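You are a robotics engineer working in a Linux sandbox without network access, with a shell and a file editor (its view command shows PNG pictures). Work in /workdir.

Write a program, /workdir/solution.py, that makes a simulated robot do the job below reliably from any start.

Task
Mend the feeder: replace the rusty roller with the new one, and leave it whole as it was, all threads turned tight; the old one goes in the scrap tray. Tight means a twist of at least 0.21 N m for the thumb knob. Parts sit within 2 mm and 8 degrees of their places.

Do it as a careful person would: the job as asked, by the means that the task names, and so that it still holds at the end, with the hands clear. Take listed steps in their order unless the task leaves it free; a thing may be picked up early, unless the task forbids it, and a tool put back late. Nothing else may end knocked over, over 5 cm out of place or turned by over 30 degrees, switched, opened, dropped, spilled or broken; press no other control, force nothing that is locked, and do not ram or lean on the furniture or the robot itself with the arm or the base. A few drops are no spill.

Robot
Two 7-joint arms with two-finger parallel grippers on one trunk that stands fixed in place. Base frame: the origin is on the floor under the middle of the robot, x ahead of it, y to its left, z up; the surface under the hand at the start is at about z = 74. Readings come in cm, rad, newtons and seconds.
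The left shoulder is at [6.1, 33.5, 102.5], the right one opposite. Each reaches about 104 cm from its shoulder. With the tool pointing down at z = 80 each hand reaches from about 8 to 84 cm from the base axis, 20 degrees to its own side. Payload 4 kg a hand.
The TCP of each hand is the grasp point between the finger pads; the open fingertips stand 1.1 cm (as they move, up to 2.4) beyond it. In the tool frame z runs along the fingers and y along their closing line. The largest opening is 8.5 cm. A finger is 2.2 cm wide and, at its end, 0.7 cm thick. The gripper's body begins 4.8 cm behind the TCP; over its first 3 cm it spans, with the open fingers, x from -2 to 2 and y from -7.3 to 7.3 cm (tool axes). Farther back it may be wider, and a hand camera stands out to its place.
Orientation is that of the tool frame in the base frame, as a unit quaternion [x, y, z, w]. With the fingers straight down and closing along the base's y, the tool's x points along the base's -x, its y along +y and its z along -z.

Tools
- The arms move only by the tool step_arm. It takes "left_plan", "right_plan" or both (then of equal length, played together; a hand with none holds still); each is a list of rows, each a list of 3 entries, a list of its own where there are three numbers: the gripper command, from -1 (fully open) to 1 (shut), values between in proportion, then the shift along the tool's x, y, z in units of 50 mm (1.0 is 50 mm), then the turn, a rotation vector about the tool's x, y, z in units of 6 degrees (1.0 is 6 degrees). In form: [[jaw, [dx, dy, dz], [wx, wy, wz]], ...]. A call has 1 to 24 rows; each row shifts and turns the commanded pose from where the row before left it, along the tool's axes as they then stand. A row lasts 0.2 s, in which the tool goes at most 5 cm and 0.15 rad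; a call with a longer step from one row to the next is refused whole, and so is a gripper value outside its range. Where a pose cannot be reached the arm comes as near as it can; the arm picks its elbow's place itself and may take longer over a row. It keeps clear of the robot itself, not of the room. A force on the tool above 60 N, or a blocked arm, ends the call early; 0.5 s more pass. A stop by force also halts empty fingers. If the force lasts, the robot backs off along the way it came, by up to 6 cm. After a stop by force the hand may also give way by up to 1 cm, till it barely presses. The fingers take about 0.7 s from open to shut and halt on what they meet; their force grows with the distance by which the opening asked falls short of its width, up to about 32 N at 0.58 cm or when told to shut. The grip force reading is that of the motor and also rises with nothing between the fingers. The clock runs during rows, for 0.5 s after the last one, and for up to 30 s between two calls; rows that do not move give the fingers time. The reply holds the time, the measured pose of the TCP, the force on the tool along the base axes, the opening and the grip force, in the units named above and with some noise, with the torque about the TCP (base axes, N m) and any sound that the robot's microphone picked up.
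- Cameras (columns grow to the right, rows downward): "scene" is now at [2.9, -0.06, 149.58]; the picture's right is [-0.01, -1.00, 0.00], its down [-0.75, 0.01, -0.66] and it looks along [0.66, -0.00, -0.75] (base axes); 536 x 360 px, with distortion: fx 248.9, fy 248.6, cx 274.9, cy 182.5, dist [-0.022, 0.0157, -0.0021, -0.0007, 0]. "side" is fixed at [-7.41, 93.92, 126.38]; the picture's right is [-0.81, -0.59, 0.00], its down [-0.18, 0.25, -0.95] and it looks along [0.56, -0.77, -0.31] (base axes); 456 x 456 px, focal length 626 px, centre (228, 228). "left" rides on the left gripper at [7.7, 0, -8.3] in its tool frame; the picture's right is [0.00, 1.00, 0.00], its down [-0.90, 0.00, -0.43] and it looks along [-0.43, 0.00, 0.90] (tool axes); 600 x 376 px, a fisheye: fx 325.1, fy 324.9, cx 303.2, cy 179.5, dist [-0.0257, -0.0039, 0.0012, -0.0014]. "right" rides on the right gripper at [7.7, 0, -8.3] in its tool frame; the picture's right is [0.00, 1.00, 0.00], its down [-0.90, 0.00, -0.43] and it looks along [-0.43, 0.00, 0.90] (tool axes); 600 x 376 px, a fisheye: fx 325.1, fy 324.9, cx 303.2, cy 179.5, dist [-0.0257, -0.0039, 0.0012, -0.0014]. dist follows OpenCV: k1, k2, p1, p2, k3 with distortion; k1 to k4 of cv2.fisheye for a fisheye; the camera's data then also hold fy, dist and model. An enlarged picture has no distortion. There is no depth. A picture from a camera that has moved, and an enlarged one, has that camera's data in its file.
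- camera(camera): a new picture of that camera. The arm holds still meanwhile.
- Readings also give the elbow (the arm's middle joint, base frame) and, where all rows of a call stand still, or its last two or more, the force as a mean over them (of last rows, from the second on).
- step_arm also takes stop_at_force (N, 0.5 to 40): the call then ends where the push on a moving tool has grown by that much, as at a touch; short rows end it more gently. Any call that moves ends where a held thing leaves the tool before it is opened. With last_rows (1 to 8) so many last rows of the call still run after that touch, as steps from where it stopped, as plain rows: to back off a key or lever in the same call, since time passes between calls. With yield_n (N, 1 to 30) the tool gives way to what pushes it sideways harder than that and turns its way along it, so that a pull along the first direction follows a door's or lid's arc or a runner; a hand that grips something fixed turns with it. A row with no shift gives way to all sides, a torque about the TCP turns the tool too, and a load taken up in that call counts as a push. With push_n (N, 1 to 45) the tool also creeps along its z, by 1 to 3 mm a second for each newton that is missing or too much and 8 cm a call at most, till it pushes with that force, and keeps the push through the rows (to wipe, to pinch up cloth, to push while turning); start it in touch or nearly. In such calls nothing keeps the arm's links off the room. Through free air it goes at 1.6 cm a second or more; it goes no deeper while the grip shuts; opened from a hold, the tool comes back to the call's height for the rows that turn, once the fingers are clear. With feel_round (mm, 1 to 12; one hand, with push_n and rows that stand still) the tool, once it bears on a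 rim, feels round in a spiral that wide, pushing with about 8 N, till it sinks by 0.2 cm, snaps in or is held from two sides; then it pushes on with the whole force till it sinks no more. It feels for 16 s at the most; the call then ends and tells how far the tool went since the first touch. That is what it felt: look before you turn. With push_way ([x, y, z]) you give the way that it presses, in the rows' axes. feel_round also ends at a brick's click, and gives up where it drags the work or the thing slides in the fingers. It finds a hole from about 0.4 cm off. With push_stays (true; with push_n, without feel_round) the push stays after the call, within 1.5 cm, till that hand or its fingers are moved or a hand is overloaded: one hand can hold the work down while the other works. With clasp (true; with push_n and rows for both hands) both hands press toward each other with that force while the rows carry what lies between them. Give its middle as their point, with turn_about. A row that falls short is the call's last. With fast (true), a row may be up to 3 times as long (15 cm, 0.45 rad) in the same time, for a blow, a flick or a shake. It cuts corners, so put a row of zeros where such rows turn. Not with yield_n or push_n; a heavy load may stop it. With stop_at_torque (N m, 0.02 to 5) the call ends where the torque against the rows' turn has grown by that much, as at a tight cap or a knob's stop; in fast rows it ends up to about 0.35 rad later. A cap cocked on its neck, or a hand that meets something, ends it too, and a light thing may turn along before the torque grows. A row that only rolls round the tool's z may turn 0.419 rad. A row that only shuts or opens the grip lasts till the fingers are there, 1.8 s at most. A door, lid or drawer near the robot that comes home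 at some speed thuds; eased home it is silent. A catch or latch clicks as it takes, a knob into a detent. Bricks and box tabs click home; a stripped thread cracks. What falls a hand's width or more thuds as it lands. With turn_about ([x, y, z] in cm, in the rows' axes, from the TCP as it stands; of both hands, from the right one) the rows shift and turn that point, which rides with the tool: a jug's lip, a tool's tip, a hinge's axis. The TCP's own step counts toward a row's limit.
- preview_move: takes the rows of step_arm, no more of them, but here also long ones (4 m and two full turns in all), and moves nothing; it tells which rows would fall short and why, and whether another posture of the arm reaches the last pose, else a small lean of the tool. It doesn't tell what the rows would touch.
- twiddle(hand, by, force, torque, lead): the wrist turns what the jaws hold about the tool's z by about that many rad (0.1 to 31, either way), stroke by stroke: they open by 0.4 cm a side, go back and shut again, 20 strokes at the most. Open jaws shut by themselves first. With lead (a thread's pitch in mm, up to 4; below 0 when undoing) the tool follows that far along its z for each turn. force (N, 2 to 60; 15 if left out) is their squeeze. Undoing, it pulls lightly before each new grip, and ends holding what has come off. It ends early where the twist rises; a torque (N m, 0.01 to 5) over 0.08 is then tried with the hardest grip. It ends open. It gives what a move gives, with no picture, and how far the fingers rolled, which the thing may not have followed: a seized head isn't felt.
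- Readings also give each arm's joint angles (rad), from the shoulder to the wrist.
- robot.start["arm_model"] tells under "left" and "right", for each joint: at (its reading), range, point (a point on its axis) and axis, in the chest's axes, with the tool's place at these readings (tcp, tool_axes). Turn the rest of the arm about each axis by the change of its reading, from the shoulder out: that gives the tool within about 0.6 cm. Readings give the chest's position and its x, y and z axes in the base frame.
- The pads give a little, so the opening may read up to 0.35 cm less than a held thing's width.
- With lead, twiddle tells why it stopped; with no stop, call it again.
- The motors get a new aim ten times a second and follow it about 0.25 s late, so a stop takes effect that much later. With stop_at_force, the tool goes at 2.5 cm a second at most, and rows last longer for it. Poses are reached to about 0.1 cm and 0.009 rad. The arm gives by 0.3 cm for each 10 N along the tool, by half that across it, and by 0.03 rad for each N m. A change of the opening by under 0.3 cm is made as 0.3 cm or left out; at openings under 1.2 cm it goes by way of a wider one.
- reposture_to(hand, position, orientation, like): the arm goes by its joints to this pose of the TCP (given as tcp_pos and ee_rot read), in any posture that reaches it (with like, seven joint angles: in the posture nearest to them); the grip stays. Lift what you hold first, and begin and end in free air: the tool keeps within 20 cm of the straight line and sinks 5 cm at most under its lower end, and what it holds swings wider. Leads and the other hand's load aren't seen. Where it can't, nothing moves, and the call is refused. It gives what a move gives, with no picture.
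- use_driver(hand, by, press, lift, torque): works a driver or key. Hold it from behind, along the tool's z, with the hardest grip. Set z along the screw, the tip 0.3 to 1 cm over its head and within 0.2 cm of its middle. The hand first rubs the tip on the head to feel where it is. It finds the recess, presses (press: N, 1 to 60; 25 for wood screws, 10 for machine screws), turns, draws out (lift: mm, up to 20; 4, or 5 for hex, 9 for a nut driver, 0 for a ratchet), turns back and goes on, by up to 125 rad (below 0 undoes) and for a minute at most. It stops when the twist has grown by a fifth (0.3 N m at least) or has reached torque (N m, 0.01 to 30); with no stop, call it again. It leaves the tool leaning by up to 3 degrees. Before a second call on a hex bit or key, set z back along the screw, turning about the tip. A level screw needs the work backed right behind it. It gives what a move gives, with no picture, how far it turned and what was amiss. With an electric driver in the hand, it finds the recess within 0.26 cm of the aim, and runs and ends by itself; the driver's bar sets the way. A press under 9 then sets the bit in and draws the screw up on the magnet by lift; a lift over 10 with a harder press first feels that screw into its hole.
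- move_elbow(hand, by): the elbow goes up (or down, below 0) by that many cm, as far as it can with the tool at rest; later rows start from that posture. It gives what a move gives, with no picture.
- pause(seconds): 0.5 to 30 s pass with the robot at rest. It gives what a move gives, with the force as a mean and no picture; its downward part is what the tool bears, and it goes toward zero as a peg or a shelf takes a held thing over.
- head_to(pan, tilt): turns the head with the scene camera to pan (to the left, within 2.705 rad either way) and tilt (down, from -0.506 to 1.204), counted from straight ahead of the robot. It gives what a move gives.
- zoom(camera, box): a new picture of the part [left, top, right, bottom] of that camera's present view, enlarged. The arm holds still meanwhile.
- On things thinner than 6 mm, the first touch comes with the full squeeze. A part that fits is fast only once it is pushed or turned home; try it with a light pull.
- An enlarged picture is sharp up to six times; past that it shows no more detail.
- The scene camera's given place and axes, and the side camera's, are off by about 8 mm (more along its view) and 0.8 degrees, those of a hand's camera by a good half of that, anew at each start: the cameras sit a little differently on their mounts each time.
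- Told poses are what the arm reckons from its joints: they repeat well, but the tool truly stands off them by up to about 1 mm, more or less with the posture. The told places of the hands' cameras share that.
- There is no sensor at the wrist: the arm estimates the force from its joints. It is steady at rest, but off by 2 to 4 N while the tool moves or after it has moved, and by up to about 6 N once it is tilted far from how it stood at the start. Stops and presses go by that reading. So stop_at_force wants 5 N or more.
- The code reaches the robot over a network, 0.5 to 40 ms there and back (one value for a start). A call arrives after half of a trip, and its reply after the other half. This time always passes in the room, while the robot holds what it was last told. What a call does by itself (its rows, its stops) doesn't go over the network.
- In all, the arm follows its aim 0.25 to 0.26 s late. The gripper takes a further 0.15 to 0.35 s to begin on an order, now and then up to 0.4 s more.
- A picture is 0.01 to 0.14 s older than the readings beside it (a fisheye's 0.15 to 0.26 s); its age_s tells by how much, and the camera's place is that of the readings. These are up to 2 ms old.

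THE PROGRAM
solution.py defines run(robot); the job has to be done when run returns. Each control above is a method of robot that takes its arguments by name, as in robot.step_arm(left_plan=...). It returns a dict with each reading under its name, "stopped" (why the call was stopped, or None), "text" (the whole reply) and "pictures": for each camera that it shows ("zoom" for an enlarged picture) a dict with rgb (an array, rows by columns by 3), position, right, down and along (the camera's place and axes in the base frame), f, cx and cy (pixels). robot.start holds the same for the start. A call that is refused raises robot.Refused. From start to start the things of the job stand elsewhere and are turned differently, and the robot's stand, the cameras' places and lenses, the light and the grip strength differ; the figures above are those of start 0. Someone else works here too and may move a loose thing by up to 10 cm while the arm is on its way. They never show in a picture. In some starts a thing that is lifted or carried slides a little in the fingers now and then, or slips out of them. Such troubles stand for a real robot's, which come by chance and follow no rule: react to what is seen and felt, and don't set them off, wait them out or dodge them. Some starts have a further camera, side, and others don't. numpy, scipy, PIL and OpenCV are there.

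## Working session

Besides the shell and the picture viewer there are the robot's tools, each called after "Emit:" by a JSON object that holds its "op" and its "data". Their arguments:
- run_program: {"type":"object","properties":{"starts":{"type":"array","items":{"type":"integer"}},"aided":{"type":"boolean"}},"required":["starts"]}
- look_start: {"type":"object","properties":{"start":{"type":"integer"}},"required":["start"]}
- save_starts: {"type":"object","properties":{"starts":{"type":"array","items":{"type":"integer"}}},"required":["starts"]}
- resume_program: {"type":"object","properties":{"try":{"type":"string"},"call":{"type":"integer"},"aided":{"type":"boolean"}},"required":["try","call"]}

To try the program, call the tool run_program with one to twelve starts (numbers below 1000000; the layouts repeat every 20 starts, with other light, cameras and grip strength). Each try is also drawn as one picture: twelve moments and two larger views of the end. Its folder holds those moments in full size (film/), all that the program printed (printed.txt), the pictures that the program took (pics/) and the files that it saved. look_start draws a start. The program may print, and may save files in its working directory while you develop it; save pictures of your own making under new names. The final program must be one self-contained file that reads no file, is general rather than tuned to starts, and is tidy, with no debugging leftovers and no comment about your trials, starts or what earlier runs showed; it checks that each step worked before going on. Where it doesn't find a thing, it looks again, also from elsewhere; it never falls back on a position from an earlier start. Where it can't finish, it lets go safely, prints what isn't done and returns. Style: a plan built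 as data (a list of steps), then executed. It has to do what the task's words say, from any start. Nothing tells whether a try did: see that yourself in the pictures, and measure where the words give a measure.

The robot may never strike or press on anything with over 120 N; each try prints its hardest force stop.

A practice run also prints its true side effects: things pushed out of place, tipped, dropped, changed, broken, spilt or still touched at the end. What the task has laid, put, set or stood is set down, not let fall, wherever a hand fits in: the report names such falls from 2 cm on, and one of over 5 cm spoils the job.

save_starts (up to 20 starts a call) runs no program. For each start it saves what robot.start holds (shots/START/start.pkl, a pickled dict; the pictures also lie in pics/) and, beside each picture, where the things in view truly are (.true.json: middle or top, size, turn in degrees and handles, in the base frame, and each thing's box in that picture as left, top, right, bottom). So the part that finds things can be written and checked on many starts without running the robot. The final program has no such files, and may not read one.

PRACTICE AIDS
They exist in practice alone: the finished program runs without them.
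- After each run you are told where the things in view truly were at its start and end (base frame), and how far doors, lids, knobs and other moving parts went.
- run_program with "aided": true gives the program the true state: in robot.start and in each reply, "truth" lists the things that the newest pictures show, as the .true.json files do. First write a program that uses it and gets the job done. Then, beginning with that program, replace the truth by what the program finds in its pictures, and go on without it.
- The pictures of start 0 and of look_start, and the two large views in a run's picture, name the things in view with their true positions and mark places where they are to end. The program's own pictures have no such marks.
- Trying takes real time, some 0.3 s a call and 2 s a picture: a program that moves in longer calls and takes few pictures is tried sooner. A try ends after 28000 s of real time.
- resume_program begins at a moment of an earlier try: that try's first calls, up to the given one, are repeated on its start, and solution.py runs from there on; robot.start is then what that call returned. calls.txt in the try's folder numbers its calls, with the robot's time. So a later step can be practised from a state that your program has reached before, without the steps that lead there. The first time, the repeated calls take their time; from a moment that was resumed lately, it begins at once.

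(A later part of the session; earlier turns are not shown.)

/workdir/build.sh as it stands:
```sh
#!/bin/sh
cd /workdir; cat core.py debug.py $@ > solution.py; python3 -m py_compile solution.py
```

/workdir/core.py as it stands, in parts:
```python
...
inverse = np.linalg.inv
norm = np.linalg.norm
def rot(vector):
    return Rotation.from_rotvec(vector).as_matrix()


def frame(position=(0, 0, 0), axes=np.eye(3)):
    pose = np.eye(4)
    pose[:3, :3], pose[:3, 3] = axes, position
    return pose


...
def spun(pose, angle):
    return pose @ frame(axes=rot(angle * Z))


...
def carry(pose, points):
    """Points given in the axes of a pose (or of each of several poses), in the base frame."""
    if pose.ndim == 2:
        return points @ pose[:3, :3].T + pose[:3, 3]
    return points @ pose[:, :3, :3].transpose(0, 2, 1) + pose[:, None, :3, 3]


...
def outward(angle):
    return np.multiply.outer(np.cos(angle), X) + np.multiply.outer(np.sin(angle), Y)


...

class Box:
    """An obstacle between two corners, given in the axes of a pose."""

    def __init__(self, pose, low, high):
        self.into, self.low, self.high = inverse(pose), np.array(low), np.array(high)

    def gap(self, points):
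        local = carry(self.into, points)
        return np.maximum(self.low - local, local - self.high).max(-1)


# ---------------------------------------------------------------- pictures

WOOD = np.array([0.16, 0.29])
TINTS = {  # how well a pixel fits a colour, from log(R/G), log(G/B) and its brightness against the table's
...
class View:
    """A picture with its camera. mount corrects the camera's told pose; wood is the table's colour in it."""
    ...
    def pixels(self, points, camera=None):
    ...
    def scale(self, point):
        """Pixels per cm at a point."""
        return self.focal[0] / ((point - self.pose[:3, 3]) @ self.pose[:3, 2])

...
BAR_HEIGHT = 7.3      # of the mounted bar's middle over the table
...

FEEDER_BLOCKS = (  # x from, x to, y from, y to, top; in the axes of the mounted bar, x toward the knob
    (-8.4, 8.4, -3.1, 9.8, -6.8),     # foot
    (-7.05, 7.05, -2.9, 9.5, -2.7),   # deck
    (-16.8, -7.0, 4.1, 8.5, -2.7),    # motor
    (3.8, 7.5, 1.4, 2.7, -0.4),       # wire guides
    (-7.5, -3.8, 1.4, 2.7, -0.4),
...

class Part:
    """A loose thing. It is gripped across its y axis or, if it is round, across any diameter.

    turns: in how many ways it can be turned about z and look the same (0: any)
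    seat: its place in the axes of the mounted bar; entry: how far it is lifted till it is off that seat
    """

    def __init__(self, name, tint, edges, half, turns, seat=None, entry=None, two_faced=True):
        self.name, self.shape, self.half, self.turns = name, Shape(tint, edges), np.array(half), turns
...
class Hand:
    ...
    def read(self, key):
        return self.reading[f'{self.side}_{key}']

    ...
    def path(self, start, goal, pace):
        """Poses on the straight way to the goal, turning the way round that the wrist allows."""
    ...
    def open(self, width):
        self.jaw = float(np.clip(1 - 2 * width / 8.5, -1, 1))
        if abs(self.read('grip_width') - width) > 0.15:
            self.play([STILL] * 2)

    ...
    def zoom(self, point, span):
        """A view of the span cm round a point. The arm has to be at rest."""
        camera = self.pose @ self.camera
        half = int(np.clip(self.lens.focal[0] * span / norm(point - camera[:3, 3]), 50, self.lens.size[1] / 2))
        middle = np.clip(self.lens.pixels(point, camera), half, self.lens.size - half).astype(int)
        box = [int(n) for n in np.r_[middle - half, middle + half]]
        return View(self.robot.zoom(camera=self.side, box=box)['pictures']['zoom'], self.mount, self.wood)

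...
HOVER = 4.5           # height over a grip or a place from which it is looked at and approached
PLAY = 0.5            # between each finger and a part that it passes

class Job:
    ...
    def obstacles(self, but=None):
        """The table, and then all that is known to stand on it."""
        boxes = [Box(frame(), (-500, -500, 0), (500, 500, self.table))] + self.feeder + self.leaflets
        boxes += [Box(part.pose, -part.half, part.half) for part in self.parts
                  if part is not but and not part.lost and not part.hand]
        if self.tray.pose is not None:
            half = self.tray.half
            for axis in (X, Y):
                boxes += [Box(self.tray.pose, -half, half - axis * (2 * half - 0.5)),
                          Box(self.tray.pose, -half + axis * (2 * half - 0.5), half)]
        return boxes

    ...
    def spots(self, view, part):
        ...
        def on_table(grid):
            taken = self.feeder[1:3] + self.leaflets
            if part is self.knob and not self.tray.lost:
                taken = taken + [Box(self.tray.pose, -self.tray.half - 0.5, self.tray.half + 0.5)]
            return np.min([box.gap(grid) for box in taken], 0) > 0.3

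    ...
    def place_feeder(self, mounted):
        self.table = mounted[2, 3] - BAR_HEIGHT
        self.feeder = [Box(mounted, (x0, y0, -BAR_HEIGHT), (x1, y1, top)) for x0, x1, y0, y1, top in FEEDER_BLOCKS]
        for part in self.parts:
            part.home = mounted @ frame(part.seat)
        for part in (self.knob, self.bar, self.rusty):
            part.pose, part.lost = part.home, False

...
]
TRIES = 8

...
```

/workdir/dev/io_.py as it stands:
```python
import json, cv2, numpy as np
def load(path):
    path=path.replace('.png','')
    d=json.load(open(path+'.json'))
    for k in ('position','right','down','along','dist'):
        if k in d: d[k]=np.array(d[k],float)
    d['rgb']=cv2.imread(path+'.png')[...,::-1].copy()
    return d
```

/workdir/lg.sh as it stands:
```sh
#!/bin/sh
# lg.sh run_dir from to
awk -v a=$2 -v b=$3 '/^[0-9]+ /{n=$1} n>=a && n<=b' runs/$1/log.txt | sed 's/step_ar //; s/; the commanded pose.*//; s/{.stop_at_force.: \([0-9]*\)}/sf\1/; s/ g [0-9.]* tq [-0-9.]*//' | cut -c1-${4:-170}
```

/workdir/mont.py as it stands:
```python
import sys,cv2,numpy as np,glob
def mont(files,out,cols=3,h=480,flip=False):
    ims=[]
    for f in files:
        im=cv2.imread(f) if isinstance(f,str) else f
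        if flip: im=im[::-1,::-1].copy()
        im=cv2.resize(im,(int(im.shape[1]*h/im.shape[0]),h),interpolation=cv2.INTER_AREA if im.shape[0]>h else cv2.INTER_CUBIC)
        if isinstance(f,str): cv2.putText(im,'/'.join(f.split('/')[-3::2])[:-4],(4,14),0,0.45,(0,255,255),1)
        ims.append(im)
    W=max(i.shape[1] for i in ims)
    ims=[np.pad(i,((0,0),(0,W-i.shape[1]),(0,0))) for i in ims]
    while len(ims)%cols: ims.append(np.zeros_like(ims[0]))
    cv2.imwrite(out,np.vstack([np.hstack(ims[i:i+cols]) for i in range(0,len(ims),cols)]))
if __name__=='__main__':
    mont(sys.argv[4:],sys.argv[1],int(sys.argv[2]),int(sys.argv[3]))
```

Emit:
{"op": "run_program", "data": {"starts": [29,34,21,28,33,15], "aided": true}}

```text
start 29: the program ran to its end; ended at 686 s after 179 calls; force stops 0; side effects: none; picture: runs/020_start29/film.png
truly, at the start (base frame, cm): new roller middle [34.2, -17.9, 74.7], turned -55.0 degrees; keeper bar middle [51.3, -11.0, 81.3], turned -90.0 degrees; thumb knob middle [51.3, -15.8, 82.5], turned -90.0 degrees; rusty roller middle [51.3, -11.0, 80.1], turned -90.0 degrees; scrap tray top [53.1, 15.0, 74.4], turned -90.0 degrees; scrap tray middle [53.1, 15.0, 75.4], turned -90.0 degrees; drilled pipe middle [48.6, 37.5, 77.4], turned -90.0 degrees; clamp strap middle [59.0, 30.0, 74.5], turned -90.0 degrees; clamp strap middle [59.0, 35.5, 74.5], turned -90.0 degrees; vee block middle [59.1, 41.5, 75.7], turned -90.0 degrees; leaflet middle [79.0, 1.2, 87.3], turned -106.0 degrees
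truly, at the end (base frame, cm): new roller middle [51.3, -11.0, 80.1], turned 0.0 degrees; keeper bar middle [51.3, -10.9, 81.3], turned -90.0 degrees; thumb knob middle [51.3, -15.8, 82.5], turned -93.0 degrees; rusty roller middle [53.1, 15.0, 75.1], turned -136.0 degrees; scrap tray top [53.1, 15.0, 74.4], turned -90.0 degrees; drilled pipe middle [48.6, 37.5, 77.4], turned -90.0 degrees; clamp strap middle [59.0, 35.5, 74.5], turned -90.0 degrees; vee block middle [59.1, 41.5, 75.7], turned -90.0 degrees; clamp strap middle [59.0, 30.0, 74.5], turned -90.0 degrees; vee block middle [59.1, 47.5, 75.7], turned -90.0 degrees; scrap tray middle [53.1, 15.0, 75.4], turned -90.0 degrees
 179   686s The feeder is mended.
 179   686s elbow min -41.49 real 485 s

start 34: the program ran to its end; ended at 563 s after 156 calls; force stops 0; side effects: none; picture: runs/020_start34/film.png
truly, at the start (base frame, cm): new roller middle [55.0, -30.6, 74.7], turned -58.0 degrees; keeper bar middle [56.3, -16.0, 81.3], turned -90.0 degrees; thumb knob middle [56.3, -20.8, 82.5], turned -90.0 degrees; rusty roller middle [56.3, -16.0, 80.1], turned -90.0 degrees; scrap tray top [58.1, 10.0, 74.4], turned -90.0 degrees; scrap tray middle [58.1, 10.0, 75.4], turned -90.0 degrees; drilled pipe middle [53.6, 32.5, 77.4], turned -90.0 degrees; clamp strap middle [64.0, 25.0, 74.5], turned -90.0 degrees; clamp strap middle [64.0, 30.5, 74.5], turned -90.0 degrees
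truly, at the end (base frame, cm): 
 156   563s Not done: put the bar back; put the knob back and turn it tight; take the hands away
 156   563s elbow min -41.83 real 436 s

start 21: the program ran to its end; ended at 705 s after 191 calls; force stops 0; side effects: none; picture: runs/020_start21/film.png
truly, at the start (base frame, cm): new roller middle [66.5, -28.0, 74.7], turned -153.0 degrees; keeper bar middle [56.3, -11.0, 81.3], turned -90.0 degrees; thumb knob middle [56.3, -15.8, 82.5], turned -90.0 degrees; rusty roller middle [56.3, -11.0, 80.1], turned -90.0 degrees; scrap tray top [58.1, 15.0, 74.4], turned -90.0 degrees; scrap tray middle [58.1, 15.0, 75.4], turned -90.0 degrees; drilled pipe middle [53.6, 37.5, 77.4], turned -90.0 degrees; clamp strap middle [64.0, 30.0, 74.5], turned -90.0 degrees; clamp strap middle [64.0, 35.5, 74.5], turned -90.0 degrees; leaflet middle [79.8, -0.4, 87.3], turned -85.0 degrees; vee block middle [64.1, 41.5, 75.7], turned -90.0 degrees; vee block middle [64.1, 47.5, 75.7], turned -90.0 degrees
truly, at the end (base frame, cm): new roller middle [56.3, -11.0, 80.1], turned -179.0 degrees; keeper bar middle [56.3, -10.9, 81.3], turned -90.0 degrees; thumb knob middle [56.3, -15.8, 82.5], turned -106.0 degrees; rusty roller middle [58.1, 15.0, 75.1], turned -135.0 degrees; scrap tray top [58.1, 15.0, 74.4], turned -90.0 degrees; drilled pipe middle [53.6, 37.5, 77.4], turned -90.0 degrees; clamp strap middle [64.0, 35.5, 74.5], turned -90.0 degrees; vee block middle [64.1, 41.5, 75.7], turned -90.0 degrees; clamp strap middle [64.0, 30.0, 74.5], turned -90.0 degrees; vee block middle [64.1, 47.5, 75.7], turned -90.0 degrees; scrap tray middle [58.1, 15.0, 75.4], turned -90.0 degrees
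 191   704s The feeder is mended.
 191   704s elbow min -39.61 real 497 s

start 28: the program ran to its end; ended at 685 s after 177 calls; force stops 0; side effects: none; picture: runs/020_start28/film.png
truly, at the start (base frame, cm): new roller middle [74.3, -32.6, 74.7], turned -162.0 degrees; keeper bar middle [66.3, -11.0, 81.3], turned -90.0 degrees; thumb knob middle [66.3, -15.8, 82.5], turned -90.0 degrees; rusty roller middle [66.3, -11.0, 80.1], turned -90.0 degrees; scrap tray top [68.1, 15.0, 74.4], turned -90.0 degrees; scrap tray middle [68.1, 15.0, 75.4], turned -90.0 degrees
truly, at the end (base frame, cm): new roller middle [66.3, -11.0, 80.1], turned -91.0 degrees; keeper bar middle [66.3, -11.0, 81.3], turned -90.0 degrees; thumb knob middle [66.3, -15.8, 82.5], turned -104.0 degrees; rusty roller middle [68.2, 15.0, 75.1], turned 14.0 degrees; scrap tray top [68.1, 15.0, 74.4], turned -90.0 degrees; drilled pipe middle [63.6, 37.5, 77.4], turned -90.0 degrees; clamp strap middle [74.0, 35.5, 74.5], turned -90.0 degrees; vee block middle [74.1, 41.5, 75.7], turned -90.0 degrees; clamp strap middle [74.0, 30.0, 74.5], turned -90.0 degrees; scrap tray middle [68.1, 15.0, 75.4], turned -90.0 degrees; vee block middle [74.1, 47.5, 75.7], turned -90.0 degrees
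 177   685s The feeder is mended.
 177   685s elbow min -37.6 real 472 s

start 33: the program ran to its end; ended at 709 s after 189 calls; force stops 0; side effects: none; picture: runs/020_start33/film.png
truly, at the start (base frame, cm): new roller middle [43.3, -20.4, 74.7], turned -73.0 degrees; keeper bar middle [56.3, -6.0, 81.3], turned -90.0 degrees; thumb knob middle [56.3, -10.8, 82.5], turned -90.0 degrees; rusty roller middle [56.3, -6.0, 80.1], turned -90.0 degrees; scrap tray top [58.1, 20.0, 74.4], turned -90.0 degrees; scrap tray middle [58.1, 20.0, 75.4], turned -90.0 degrees; drilled pipe middle [53.6, 42.5, 77.4], turned -90.0 degrees; clamp strap middle [64.0, 35.0, 74.5], turned -90.0 degrees; clamp strap middle [64.0, 40.5, 74.5], turned -90.0 degrees; vee block middle [64.1, 46.5, 75.7], turned -90.0 degrees; leaflet middle [83.1, 7.3, 87.3], turned -98.0 degrees; vee block middle [64.1, 52.5, 75.7], turned -90.0 degrees
truly, at the end (base frame, cm): new roller middle [56.3, -6.0, 80.1], turned -90.0 degrees; keeper bar middle [56.3, -5.9, 81.3], turned -90.0 degrees; thumb knob middle [56.3, -10.8, 82.5], turned -104.0 degrees; rusty roller middle [58.2, 20.0, 75.1], turned -135.0 degrees; scrap tray top [58.1, 20.0, 74.4], turned -90.0 degrees; drilled pipe middle [53.6, 42.5, 77.4], turned -90.0 degrees; clamp strap middle [64.0, 35.0, 74.5], turned -90.0 degrees; clamp strap middle [64.0, 40.5, 74.5], turned -90.0 degrees; scrap tray middle [58.1, 20.0, 75.4], turned -90.0 degrees; vee block middle [64.1, 46.5, 75.7], turned -90.0 degrees; vee block middle [64.1, 52.5, 75.7], turned -90.0 degrees
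 189   710s The feeder is mended.
 189   710s elbow min -37.71 real 498 s

start 15: the program ran to its end; ended at 699 s after 189 calls; force stops 0; side effects: none; picture: runs/020_start15/film.png
truly, at the start (base frame, cm): new roller middle [39.0, -6.4, 74.7], turned 109.0 degrees; keeper bar middle [51.3, -11.0, 81.3], turned -90.0 degrees; thumb knob middle [51.3, -15.8, 82.5], turned -90.0 degrees; rusty roller middle [51.3, -11.0, 80.1], turned -90.0 degrees; scrap tray top [53.1, 15.0, 74.4], turned -90.0 degrees; scrap tray middle [53.1, 15.0, 75.4], turned -90.0 degrees; drilled pipe middle [48.6, 37.5, 77.4], turned -90.0 degrees; clamp strap middle [59.0, 30.0, 74.5], turned -90.0 degrees; clamp strap middle [59.0, 35.5, 74.5], turned -90.0 degrees; vee block middle [59.1, 41.5, 75.7], turned -90.0 degrees
truly, at the end (base frame, cm): new roller middle [51.3, -11.0, 80.1], turned 90.0 degrees; keeper bar middle [51.3, -11.0, 81.3], turned -90.0 degrees; thumb knob middle [51.3, -15.8, 82.5], turned -92.0 degrees; rusty roller middle [53.1, 14.9, 75.1], turned -135.0 degrees; scrap tray top [53.1, 15.0, 74.4], turned -90.0 degrees; drilled pipe middle [48.6, 37.5, 77.4], turned -90.0 degrees; clamp strap middle [59.0, 35.5, 74.5], turned -90.0 degrees; vee block middle [59.1, 41.5, 75.7], turned -90.0 degrees; clamp strap middle [59.0, 30.0, 74.5], turned -90.0 degrees; vee block middle [59.1, 47.5, 75.7], turned -90.0 degrees; scrap tray middle [53.1, 15.0, 75.4], turned -90.0 degrees; leaflet middle [75.3, -15.1, 87.3], turned -75.0 degrees
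 189   699s The feeder is mended.
 189   699s elbow min -41.6 real 494 s
```

```bash
cd /workdir && cat > sm.sh <<'E'
#!/bin/sh
# sm.sh run_number : troubles of every start in a run
for d in runs/$1_start*; do echo "== $d: $(grep '^##### \(Not done\|The feeder\)' $d/log.txt | cut -c7-70)"; awk '/^[0-9]+ /{n=$1} /^#####   |^##### twist|^##### FORCED|^REFUSED/{print "  " n ":" substr($0,6)}' $d/log.txt | cut -c1-${2:-130}; done
E
chmod +x sm.sh; ./sm.sh 020; ./lg.sh 020_start34 112 135
```

```text
== runs/020_start15: The feeder is mended.
  186: twist 0.50
== runs/020_start21: The feeder is mended.
  101:   the new roller has slipped out of the fingers
  188: twist 0.44
== runs/020_start28: The feeder is mended.
  174: twist 0.37
== runs/020_start29: The feeder is mended.
  176: twist 0.41
== runs/020_start33: The feeder is mended.
  186: twist 0.43
== runs/020_start34: Not done: put the bar back; put the knob back and turn it tight;
  115:   the bar is not where it was
  128:   the bar has slipped out of the fingers
  133:   the bar cannot be gripped as it lies
  138:   the bar cannot be gripped as it lies
  143:   the bar cannot be gripped as it lies
  147:   the bar cannot be gripped as it lies
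  151:   the bar cannot be gripped as it lies
  155:   the bar cannot be gripped as it lies
112 zoom right
     fit grey 3 q 0.71 [ 56.28 -16.1   80.02] yaw -0.5 tilt 0.7 0.0s
     ERR new roller [-0.02 -0.1  -0.08] yaw -0.5 true [56.3, -16.0, 80.1] -90.0 tilt 0
##### put the bar back
     ERR bar [ 0.02 -0.13  0.04] yaw -0.0 true [41.5, 2.6, 74.4] -30.0 tilt 0
     best_grip 1 ('right', array([0.  , 0.  , 2.19]), array([ 0.,  0., -1.]))
113 402s r 16  [41.58  2.47 81.16] yaw -30.4 [-0.1 -0.1] F [0.3, -1.2, 0.3] w 5.05 j7 1.5 el -19  
114 403s r 2  [41.58  2.46 81.16] yaw -30.4 [-0.1 -0.1] F [0.3, -1.2, 0.3] w 3.43 j7 1.5 el -19  
115 zoom right
     fit yellow 3 q 0.40 [42.16  2.37 74.41] yaw -30.2 tilt 0.1 0.1s
#####   the bar is not where it was
116 408s r 19  [ 44.63 -34.84  97.06] yaw -89.8 [-0.2 -0. ] F [-0.8, 1.9, 0.1] w 3.43 j7 1.5 el -36  
117 zoom scene
     spots bar [array([46.2,  0. , 74.4])]
118 412s r 18  [47.53  0.38 90.3 ] yaw 10.9 [0.3 0.3] F [-1.1, -1.0, 3.2] w 3.43 j7 2.3 el -25  
119 zoom right
     fit yellow 36 q 0.70 [ 4.618e+01 -3.000e-02  7.443e+01] yaw 149.8 tilt 0.0 0.2s
     fit yellow 2484 q 0.93 [ 4.619e+01 -2.000e-02  7.433e+01] yaw 149.6 tilt 1.5 11.7s
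     fit yellow 1 q 0.70 [ 4.618e+01 -3.000e-02  7.443e+01] yaw 149.7 tilt 0.5 0.0s
     REC bar q 0.70 [ 4.618e+01 -3.000e-02  7.443e+01] yaw 149.8 tilt 0.0 | true ([46.2, 0.1, 74.4], -30.0, 0)
     ERR bar [-0.02 -0.13  0.03] yaw -0.2 true [46.2, 0.1, 74.4] -30.0 tilt 0
     best_grip 1 ('right', array([0.  , 0.  , 2.19]), array([ 0.,  0., -1.]))
120 427s r 11  [ 4.622e+01 -1.000e-02  8.113e+01] yaw -30.3 [-0.4 -0.1] F [0.2, 0.3, 1.5] w 3.43 j7 1.6 el -20  
121 zoom right
     fit yellow 3 q 0.97 [ 4.619e+01 -2.000e-02  7.442e+01] yaw -30.2 tilt 0.0 0.1s
     ERR bar [-0.01 -0.12  0.03] yaw -0.2 true [46.2, 0.1, 74.4] -30.0 tilt 0
122 428s r 3  [ 4.617e+01 -6.000e-02  7.882e+01] yaw -30.3 [ 0.2 -0.2] F [-0.2, 1.1, -0.3] w 3.43 j7 1.6 el -20  
123 430s r 7 sf8 [4.619e+01 3.000e-02 7.662e+01] yaw -30.3 [ 0.2 -0.2] F [-1.8, 0.1, 0.2] w 3.43 j7 1.6 el -19  
124 431s r 2  [4.619e+01 4.000e-02 7.663e+01] yaw -30.1 [ 0.2 -0.2] F [-1.8, -0.2, 0.1] w 2.41 j7 1.6 el -19  
125 433s r 6  [4.620e+01 4.000e-02 7.881e+01] yaw -30.3 [ 0.2 -0.2] F [-1.9, -2.1, -1.3] w 2.41 j7 1.6 el -20  
126 435s r 6  [4.623e+01 5.000e-02 8.116e+01] yaw -30.3 [ 0.2 -0.2] F [-1.6, 0.1, 0.1] w 2.41 j7 1.6 el -21  
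127 zoom right
     fit yellow 1 q 0.91 [ 4.625e+01 -2.000e-02  7.895e+01] yaw -30.2 tilt 0.1 0.0s
     grip [-0.05 -0.06  2.21] axis [-0.1  0.4] yaw 179.9
     ERR bar [ 0.05 -0.12  0.05] yaw -0.2 true [46.2, 0.1, 78.9] -30.0 tilt 0
128 438s r 14  [ 56.34 -15.99  88.1 ] yaw -89.7 [-0.4  0.1] F [-1.7, -0.9, 1.5] w 0.0 j7 1.2 el -27 stopped in row 13 (right hand): the held thing left the tool
#####   the bar has slipped out of the fingers
129 439s r 2  [ 56.36 -15.99  88.13] yaw -89.7 [-0.3 -0.2] F [-1.7, -0.9, 1.6] w 0.99 j7 1.2 el -27  
130 442s r 13  [ 44.5  -34.78  97.01] yaw -90.2 [-0.2  0.2] F [-0.3, 0.2, 2.0] w 0.99 j7 1.6 el -36  
131 zoom scene
     spots bar [array([ 60.2, -18. ,  79.5]), array([ 65.8, -23.5,  74.4])]
132 446s r 13  [ 59.69 -19.15  95.37] yaw -116.1 [-0.  -0.2] F [-0.8, -0.1, 1.1] w 0.99 j7 0.8 el -28  
133 zoom right
     fit yellow 2484 q 0.95 [ 60.48 -18.25  79.05] yaw 108.2 tilt 0.5 12.1s
     fit yellow 1 q 0.95 [ 60.48 -18.25  79.04] yaw 108.2 tilt 0.5 0.0s
     REC bar q 0.90 [ 60.48 -18.25  79.04] yaw 108.2 tilt 0.5 | true None
     best_grip 1 None
     best_grip 1164 None
#####   the bar cannot be gripped as it lies
134 461s r 13  [ 44.49 -34.8   97.02] yaw -90.2 [0.  0.2] F [-1.3, -0.1, -0.1] w 0.99 j7 1.6 el -36  
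135 zoom scene
     spots bar []
     spots bar [array([ 60.2, -18. ,  79.5]), array([ 65.8, -23.5,  74.4])]
```

```bash
cd /workdir && ls runs/020_start34/fit_1[13]* && python3 mont.py v/a.png 3 480 runs/020_start34/fit_133_1.jpg runs/020_start34/fit_119_36.jpg runs/020_start34/fit_119_2484.jpg
```

```text
runs/020_start34/fit_112_3.jpg
runs/020_start34/fit_115_3.jpg
runs/020_start34/fit_119_1.jpg
runs/020_start34/fit_119_2484.jpg
runs/020_start34/fit_119_36.jpg
runs/020_start34/fit_133_1.jpg
runs/020_start34/fit_133_2484.jpg
runs/020_start34/fit_138_1.jpg
runs/020_start34/fit_138_2484.jpg
```

View /workdir/v/a.png

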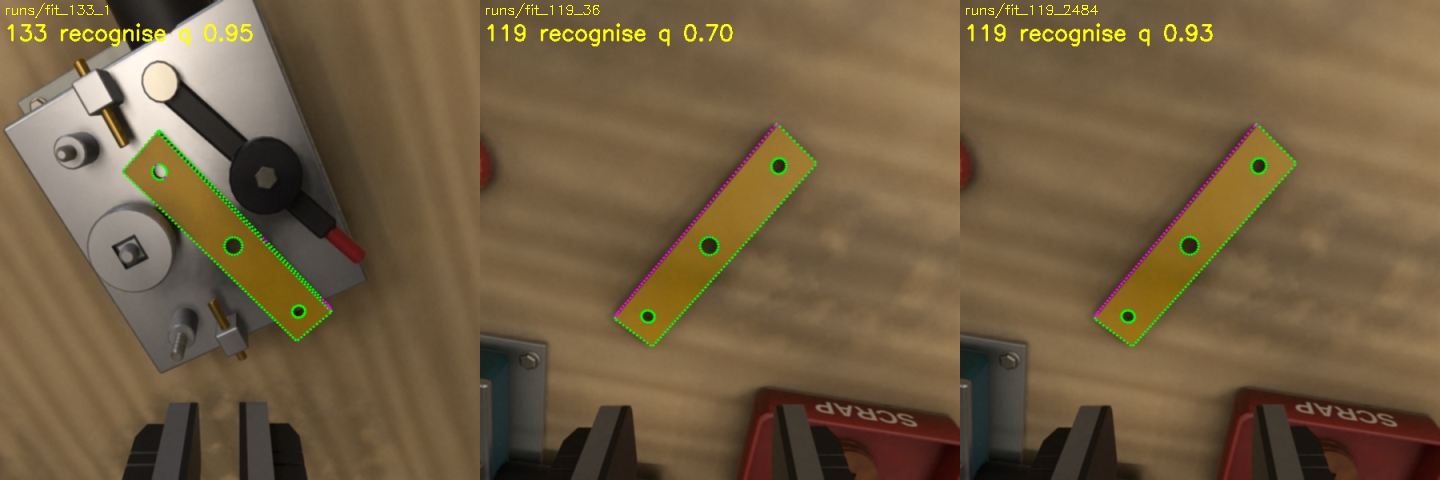

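```bash
cd /workdir && cat > dev/rods.py <<'E'
import sys; sys.path[:0]=['/workdir','/workdir/dev']
from core import *
from io_ import *
import glob, mont
fs = sorted(glob.glob('/workdir/runs/019_start4/pics/*zoom.png'))[-7:]
mounted = frame((51.22,-5.98,81.3), rot(np.radians(-90.1)*Z))
RODS = (
 (-15.0,6.3,-7.0,6.3,2.1,-2.7),
 (3.8,2.05,7.2,2.05,0.28,-0.95),(-3.8,2.05,-7.2,2.05,0.28,-0.95),
 (4.8,0,4.8,0,0.55,-0.4),(-4.8,0,-4.8,0,0.55,-0.4),(4.8,0,4.8,0,0.3,1.7),(-4.8,0,-4.8,0,0.3,0.9),
 (0,0,0,0,0.75,-0.6),(0,0,0,0,0.4,0.2),(0,0,0,0,1.2,-1.9),
 (-0.25,6.95,-0.25,6.95,1.65,-0.5),
 (-5.3,4.7,4.9,9.2,0.5,-1.9),(-5.3,4.7,-5.3,4.7,0.8,-1.7))
def outline(r):
    x0,y0,x1,y1,rad,top=r; a=np.arctan2(y1-y0,x1-x0)
    return np.array([np.array([x1,y1,top])+rad*outward(a+t) for t in np.linspace(-np.pi/2,np.pi/2,12)]+[np.array([x0,y0,top])+rad*outward(a+t) for t in np.linspace(np.pi/2,3*np.pi/2,12)])
B=((5.4,6.7,1.4,2.7,-0.5),(-6.7,-5.4,1.4,2.7,-0.5))
ims=[]
for f in [fs[0],fs[4],fs[6],fs[2]]:
    p=load(f); v=View(p,np.array([0.13,-0.275,-0.255,0,-0.001,0.001])); S=3
    im=cv2.resize(p['rgb'][...,::-1],None,fx=S,fy=S,interpolation=cv2.INTER_CUBIC)
    polys=[outline(r) for r in RODS]+[np.array([(a,c,t),(b,c,t),(b,d,t),(a,d,t)]) for a,b,c,d,t in B]
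    for q in polys:
        cv2.polylines(im,[np.round(((v.pixels(carry(mounted,q))+.5)*S-.5)*16).astype(np.int32)],True,(0,255,0),1,cv2.LINE_AA,4)
    c=(v.pixels(carry(mounted,np.array([0,3.5,-2.])))*S).astype(int); h=int(9*v.scale(mounted[:3,3])*S)
    ims.append(cv2.getRectSubPix(im,(2*h,2*h),(float(c[0]),float(c[1]))))
mont.mont(ims,'/workdir/v/a.png',2,640)
E
python3 dev/rods.py
```

```text
(no output)
```

View /workdir/v/a.png

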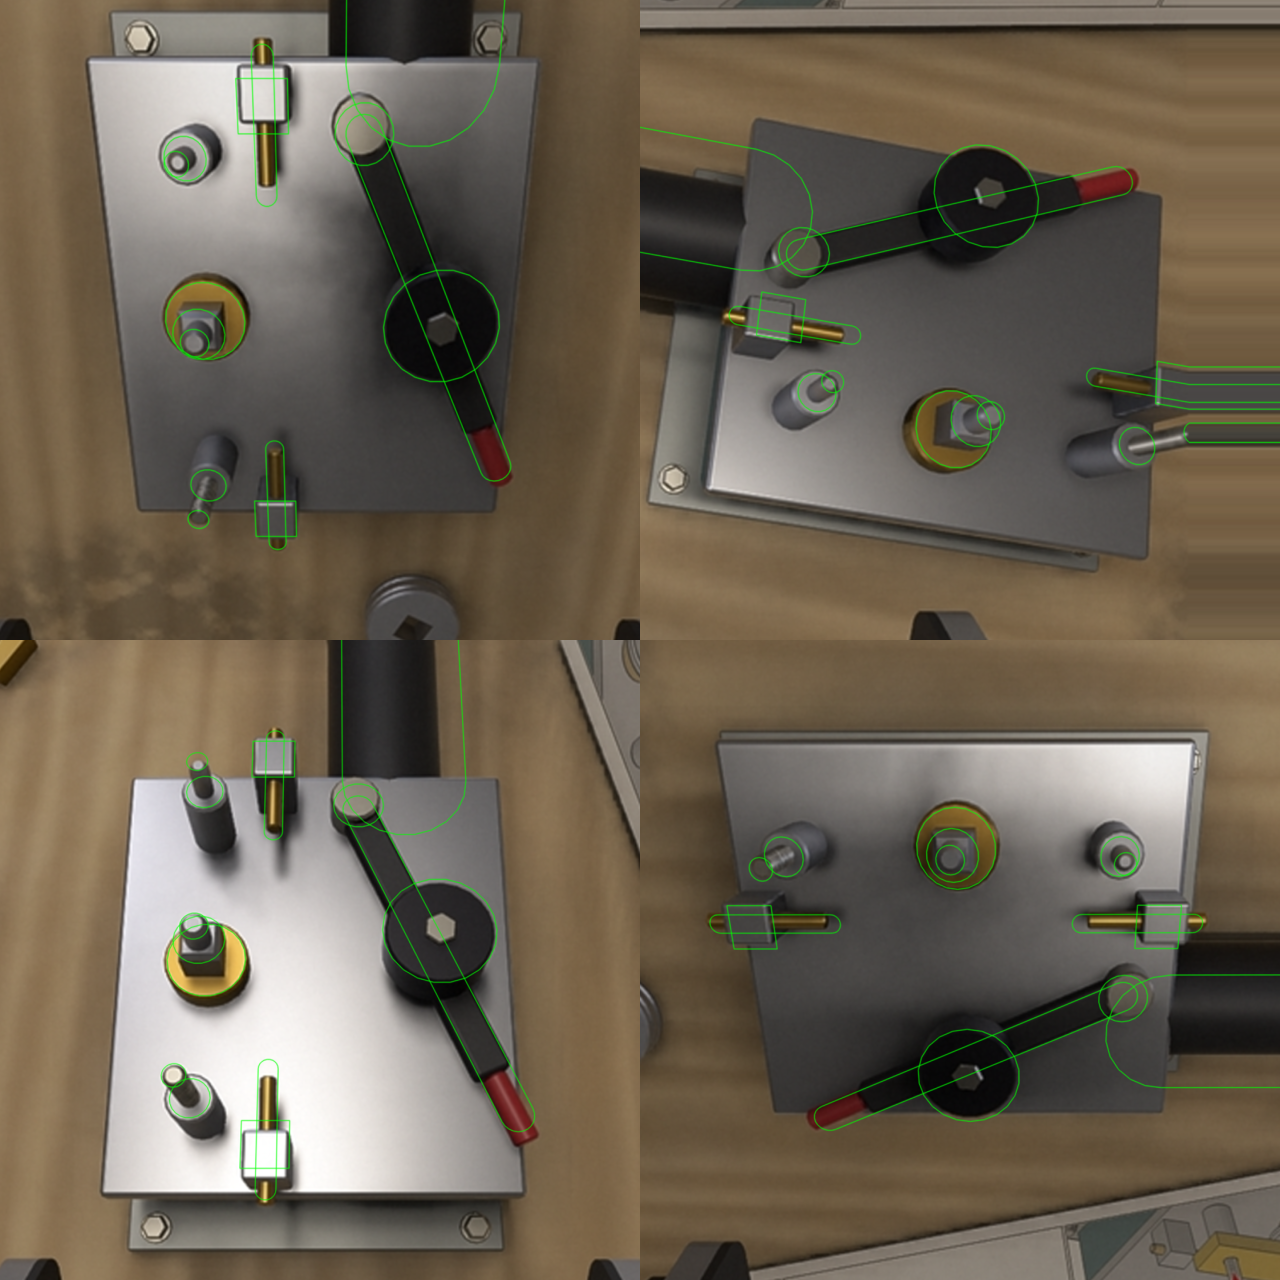

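```bash
cd /workdir && python3 - <<'E'
s = open('core.py').read()
def rep(a, b, n=1):
    global s
    assert s.count(a) == n, (s.count(a), a)
    s = s.replace(a, b)
a = s.index('class Box:'); b = s.index('# ---------------------------------------------------------------- pictures')
s = s[:a] + '''class Box:
    """An obstacle between two corners, given in the axes of a pose; a round one is the cylinder within them."""

    def __init__(self, pose, low, high, is_round=False):
        self.into, self.low, self.high, self.is_round = inverse(pose), np.array(low), np.array(high), is_round

    def gap(self, points):
        local = carry(self.into, points)
        if self.is_round:
            local[..., 0] = norm(local[..., :2], axis=-1)
        return np.maximum(self.low - local, local - self.high).max(-1)


''' + s[b:]
a = s.index('FEEDER_BLOCKS = ('); b = s.index('class Part:')
s = s[:a] + '''FEEDER = (  # x, y, turn, half length, half width (None: round), top; in the mounted bar's axes, x toward the knob
    (0, 3.3, 0, 7.05, 6.2, -2.7),         # deck
    (-11.9, 6.2, 0, 4.9, 2.2, -2.7),      # motor
    (0, 3.35, 0, 8.4, 6.45, -6.8),        # foot
    (6.3, 2.05, 0, 0.65, 0.65, -0.5),     # wire guides
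    (-6.3, 2.05, 0, 0.65, 0.65, -0.5),
    (5.75, 2.05, 0, 1.8, 0.3, -0.95),
    (-5.75, 2.05, 0, 1.8, 0.3, -0.95),
    (4.8, 0, 0, 0.55, None, -0.4),        # post with the stud
    (4.8, 0, 0, 0.3, None, 1.7),
    (-4.8, 0, 0, 0.55, None, -0.4),       # post with the pin
    (-4.8, 0, 0, 0.3, None, 0.9),
    (0, 0, 0, 1.2, None, -1.9),           # shaft
    (0, 0, 0, 0.8, None, -0.5),
    (0, 0, 0, 0.4, None, 0.2),
    (-0.25, 6.95, 0, 1.65, None, -0.3),   # idler and its lever
    (0, 7.0, 0.41, 6.3, 0.5, -1.9),
    (-5.45, 4.7, 0, 0.8, None, -1.7),
)


''' + s[b:]
rep('''        self.feeder = [Box(mounted, (x0, y0, -BAR_HEIGHT), (x1, y1, top)) for x0, x1, y0, y1, top in FEEDER_BLOCKS]
''', '''        self.feeder = [Box(spun(mounted @ frame((x, y, 0)), turn), (-length, -(width or length), -BAR_HEIGHT),
                           (length, width or length, top), not width) for x, y, turn, length, width, top in FEEDER]
''')
rep("Box(part.pose, -part.half, part.half) for", "Box(part.pose, -part.half, part.half, part.round) for")
rep("self.feeder[1:3]", "self.feeder[:2]", 2)
rep("PLAY = 0.5  ", "PLAY = 0.35 ")
rep("TRIES = 8", "TRIES = 8")
open('core.py', 'w').write(s)
E
./build.sh drops.py
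```

```text
(no output)
```

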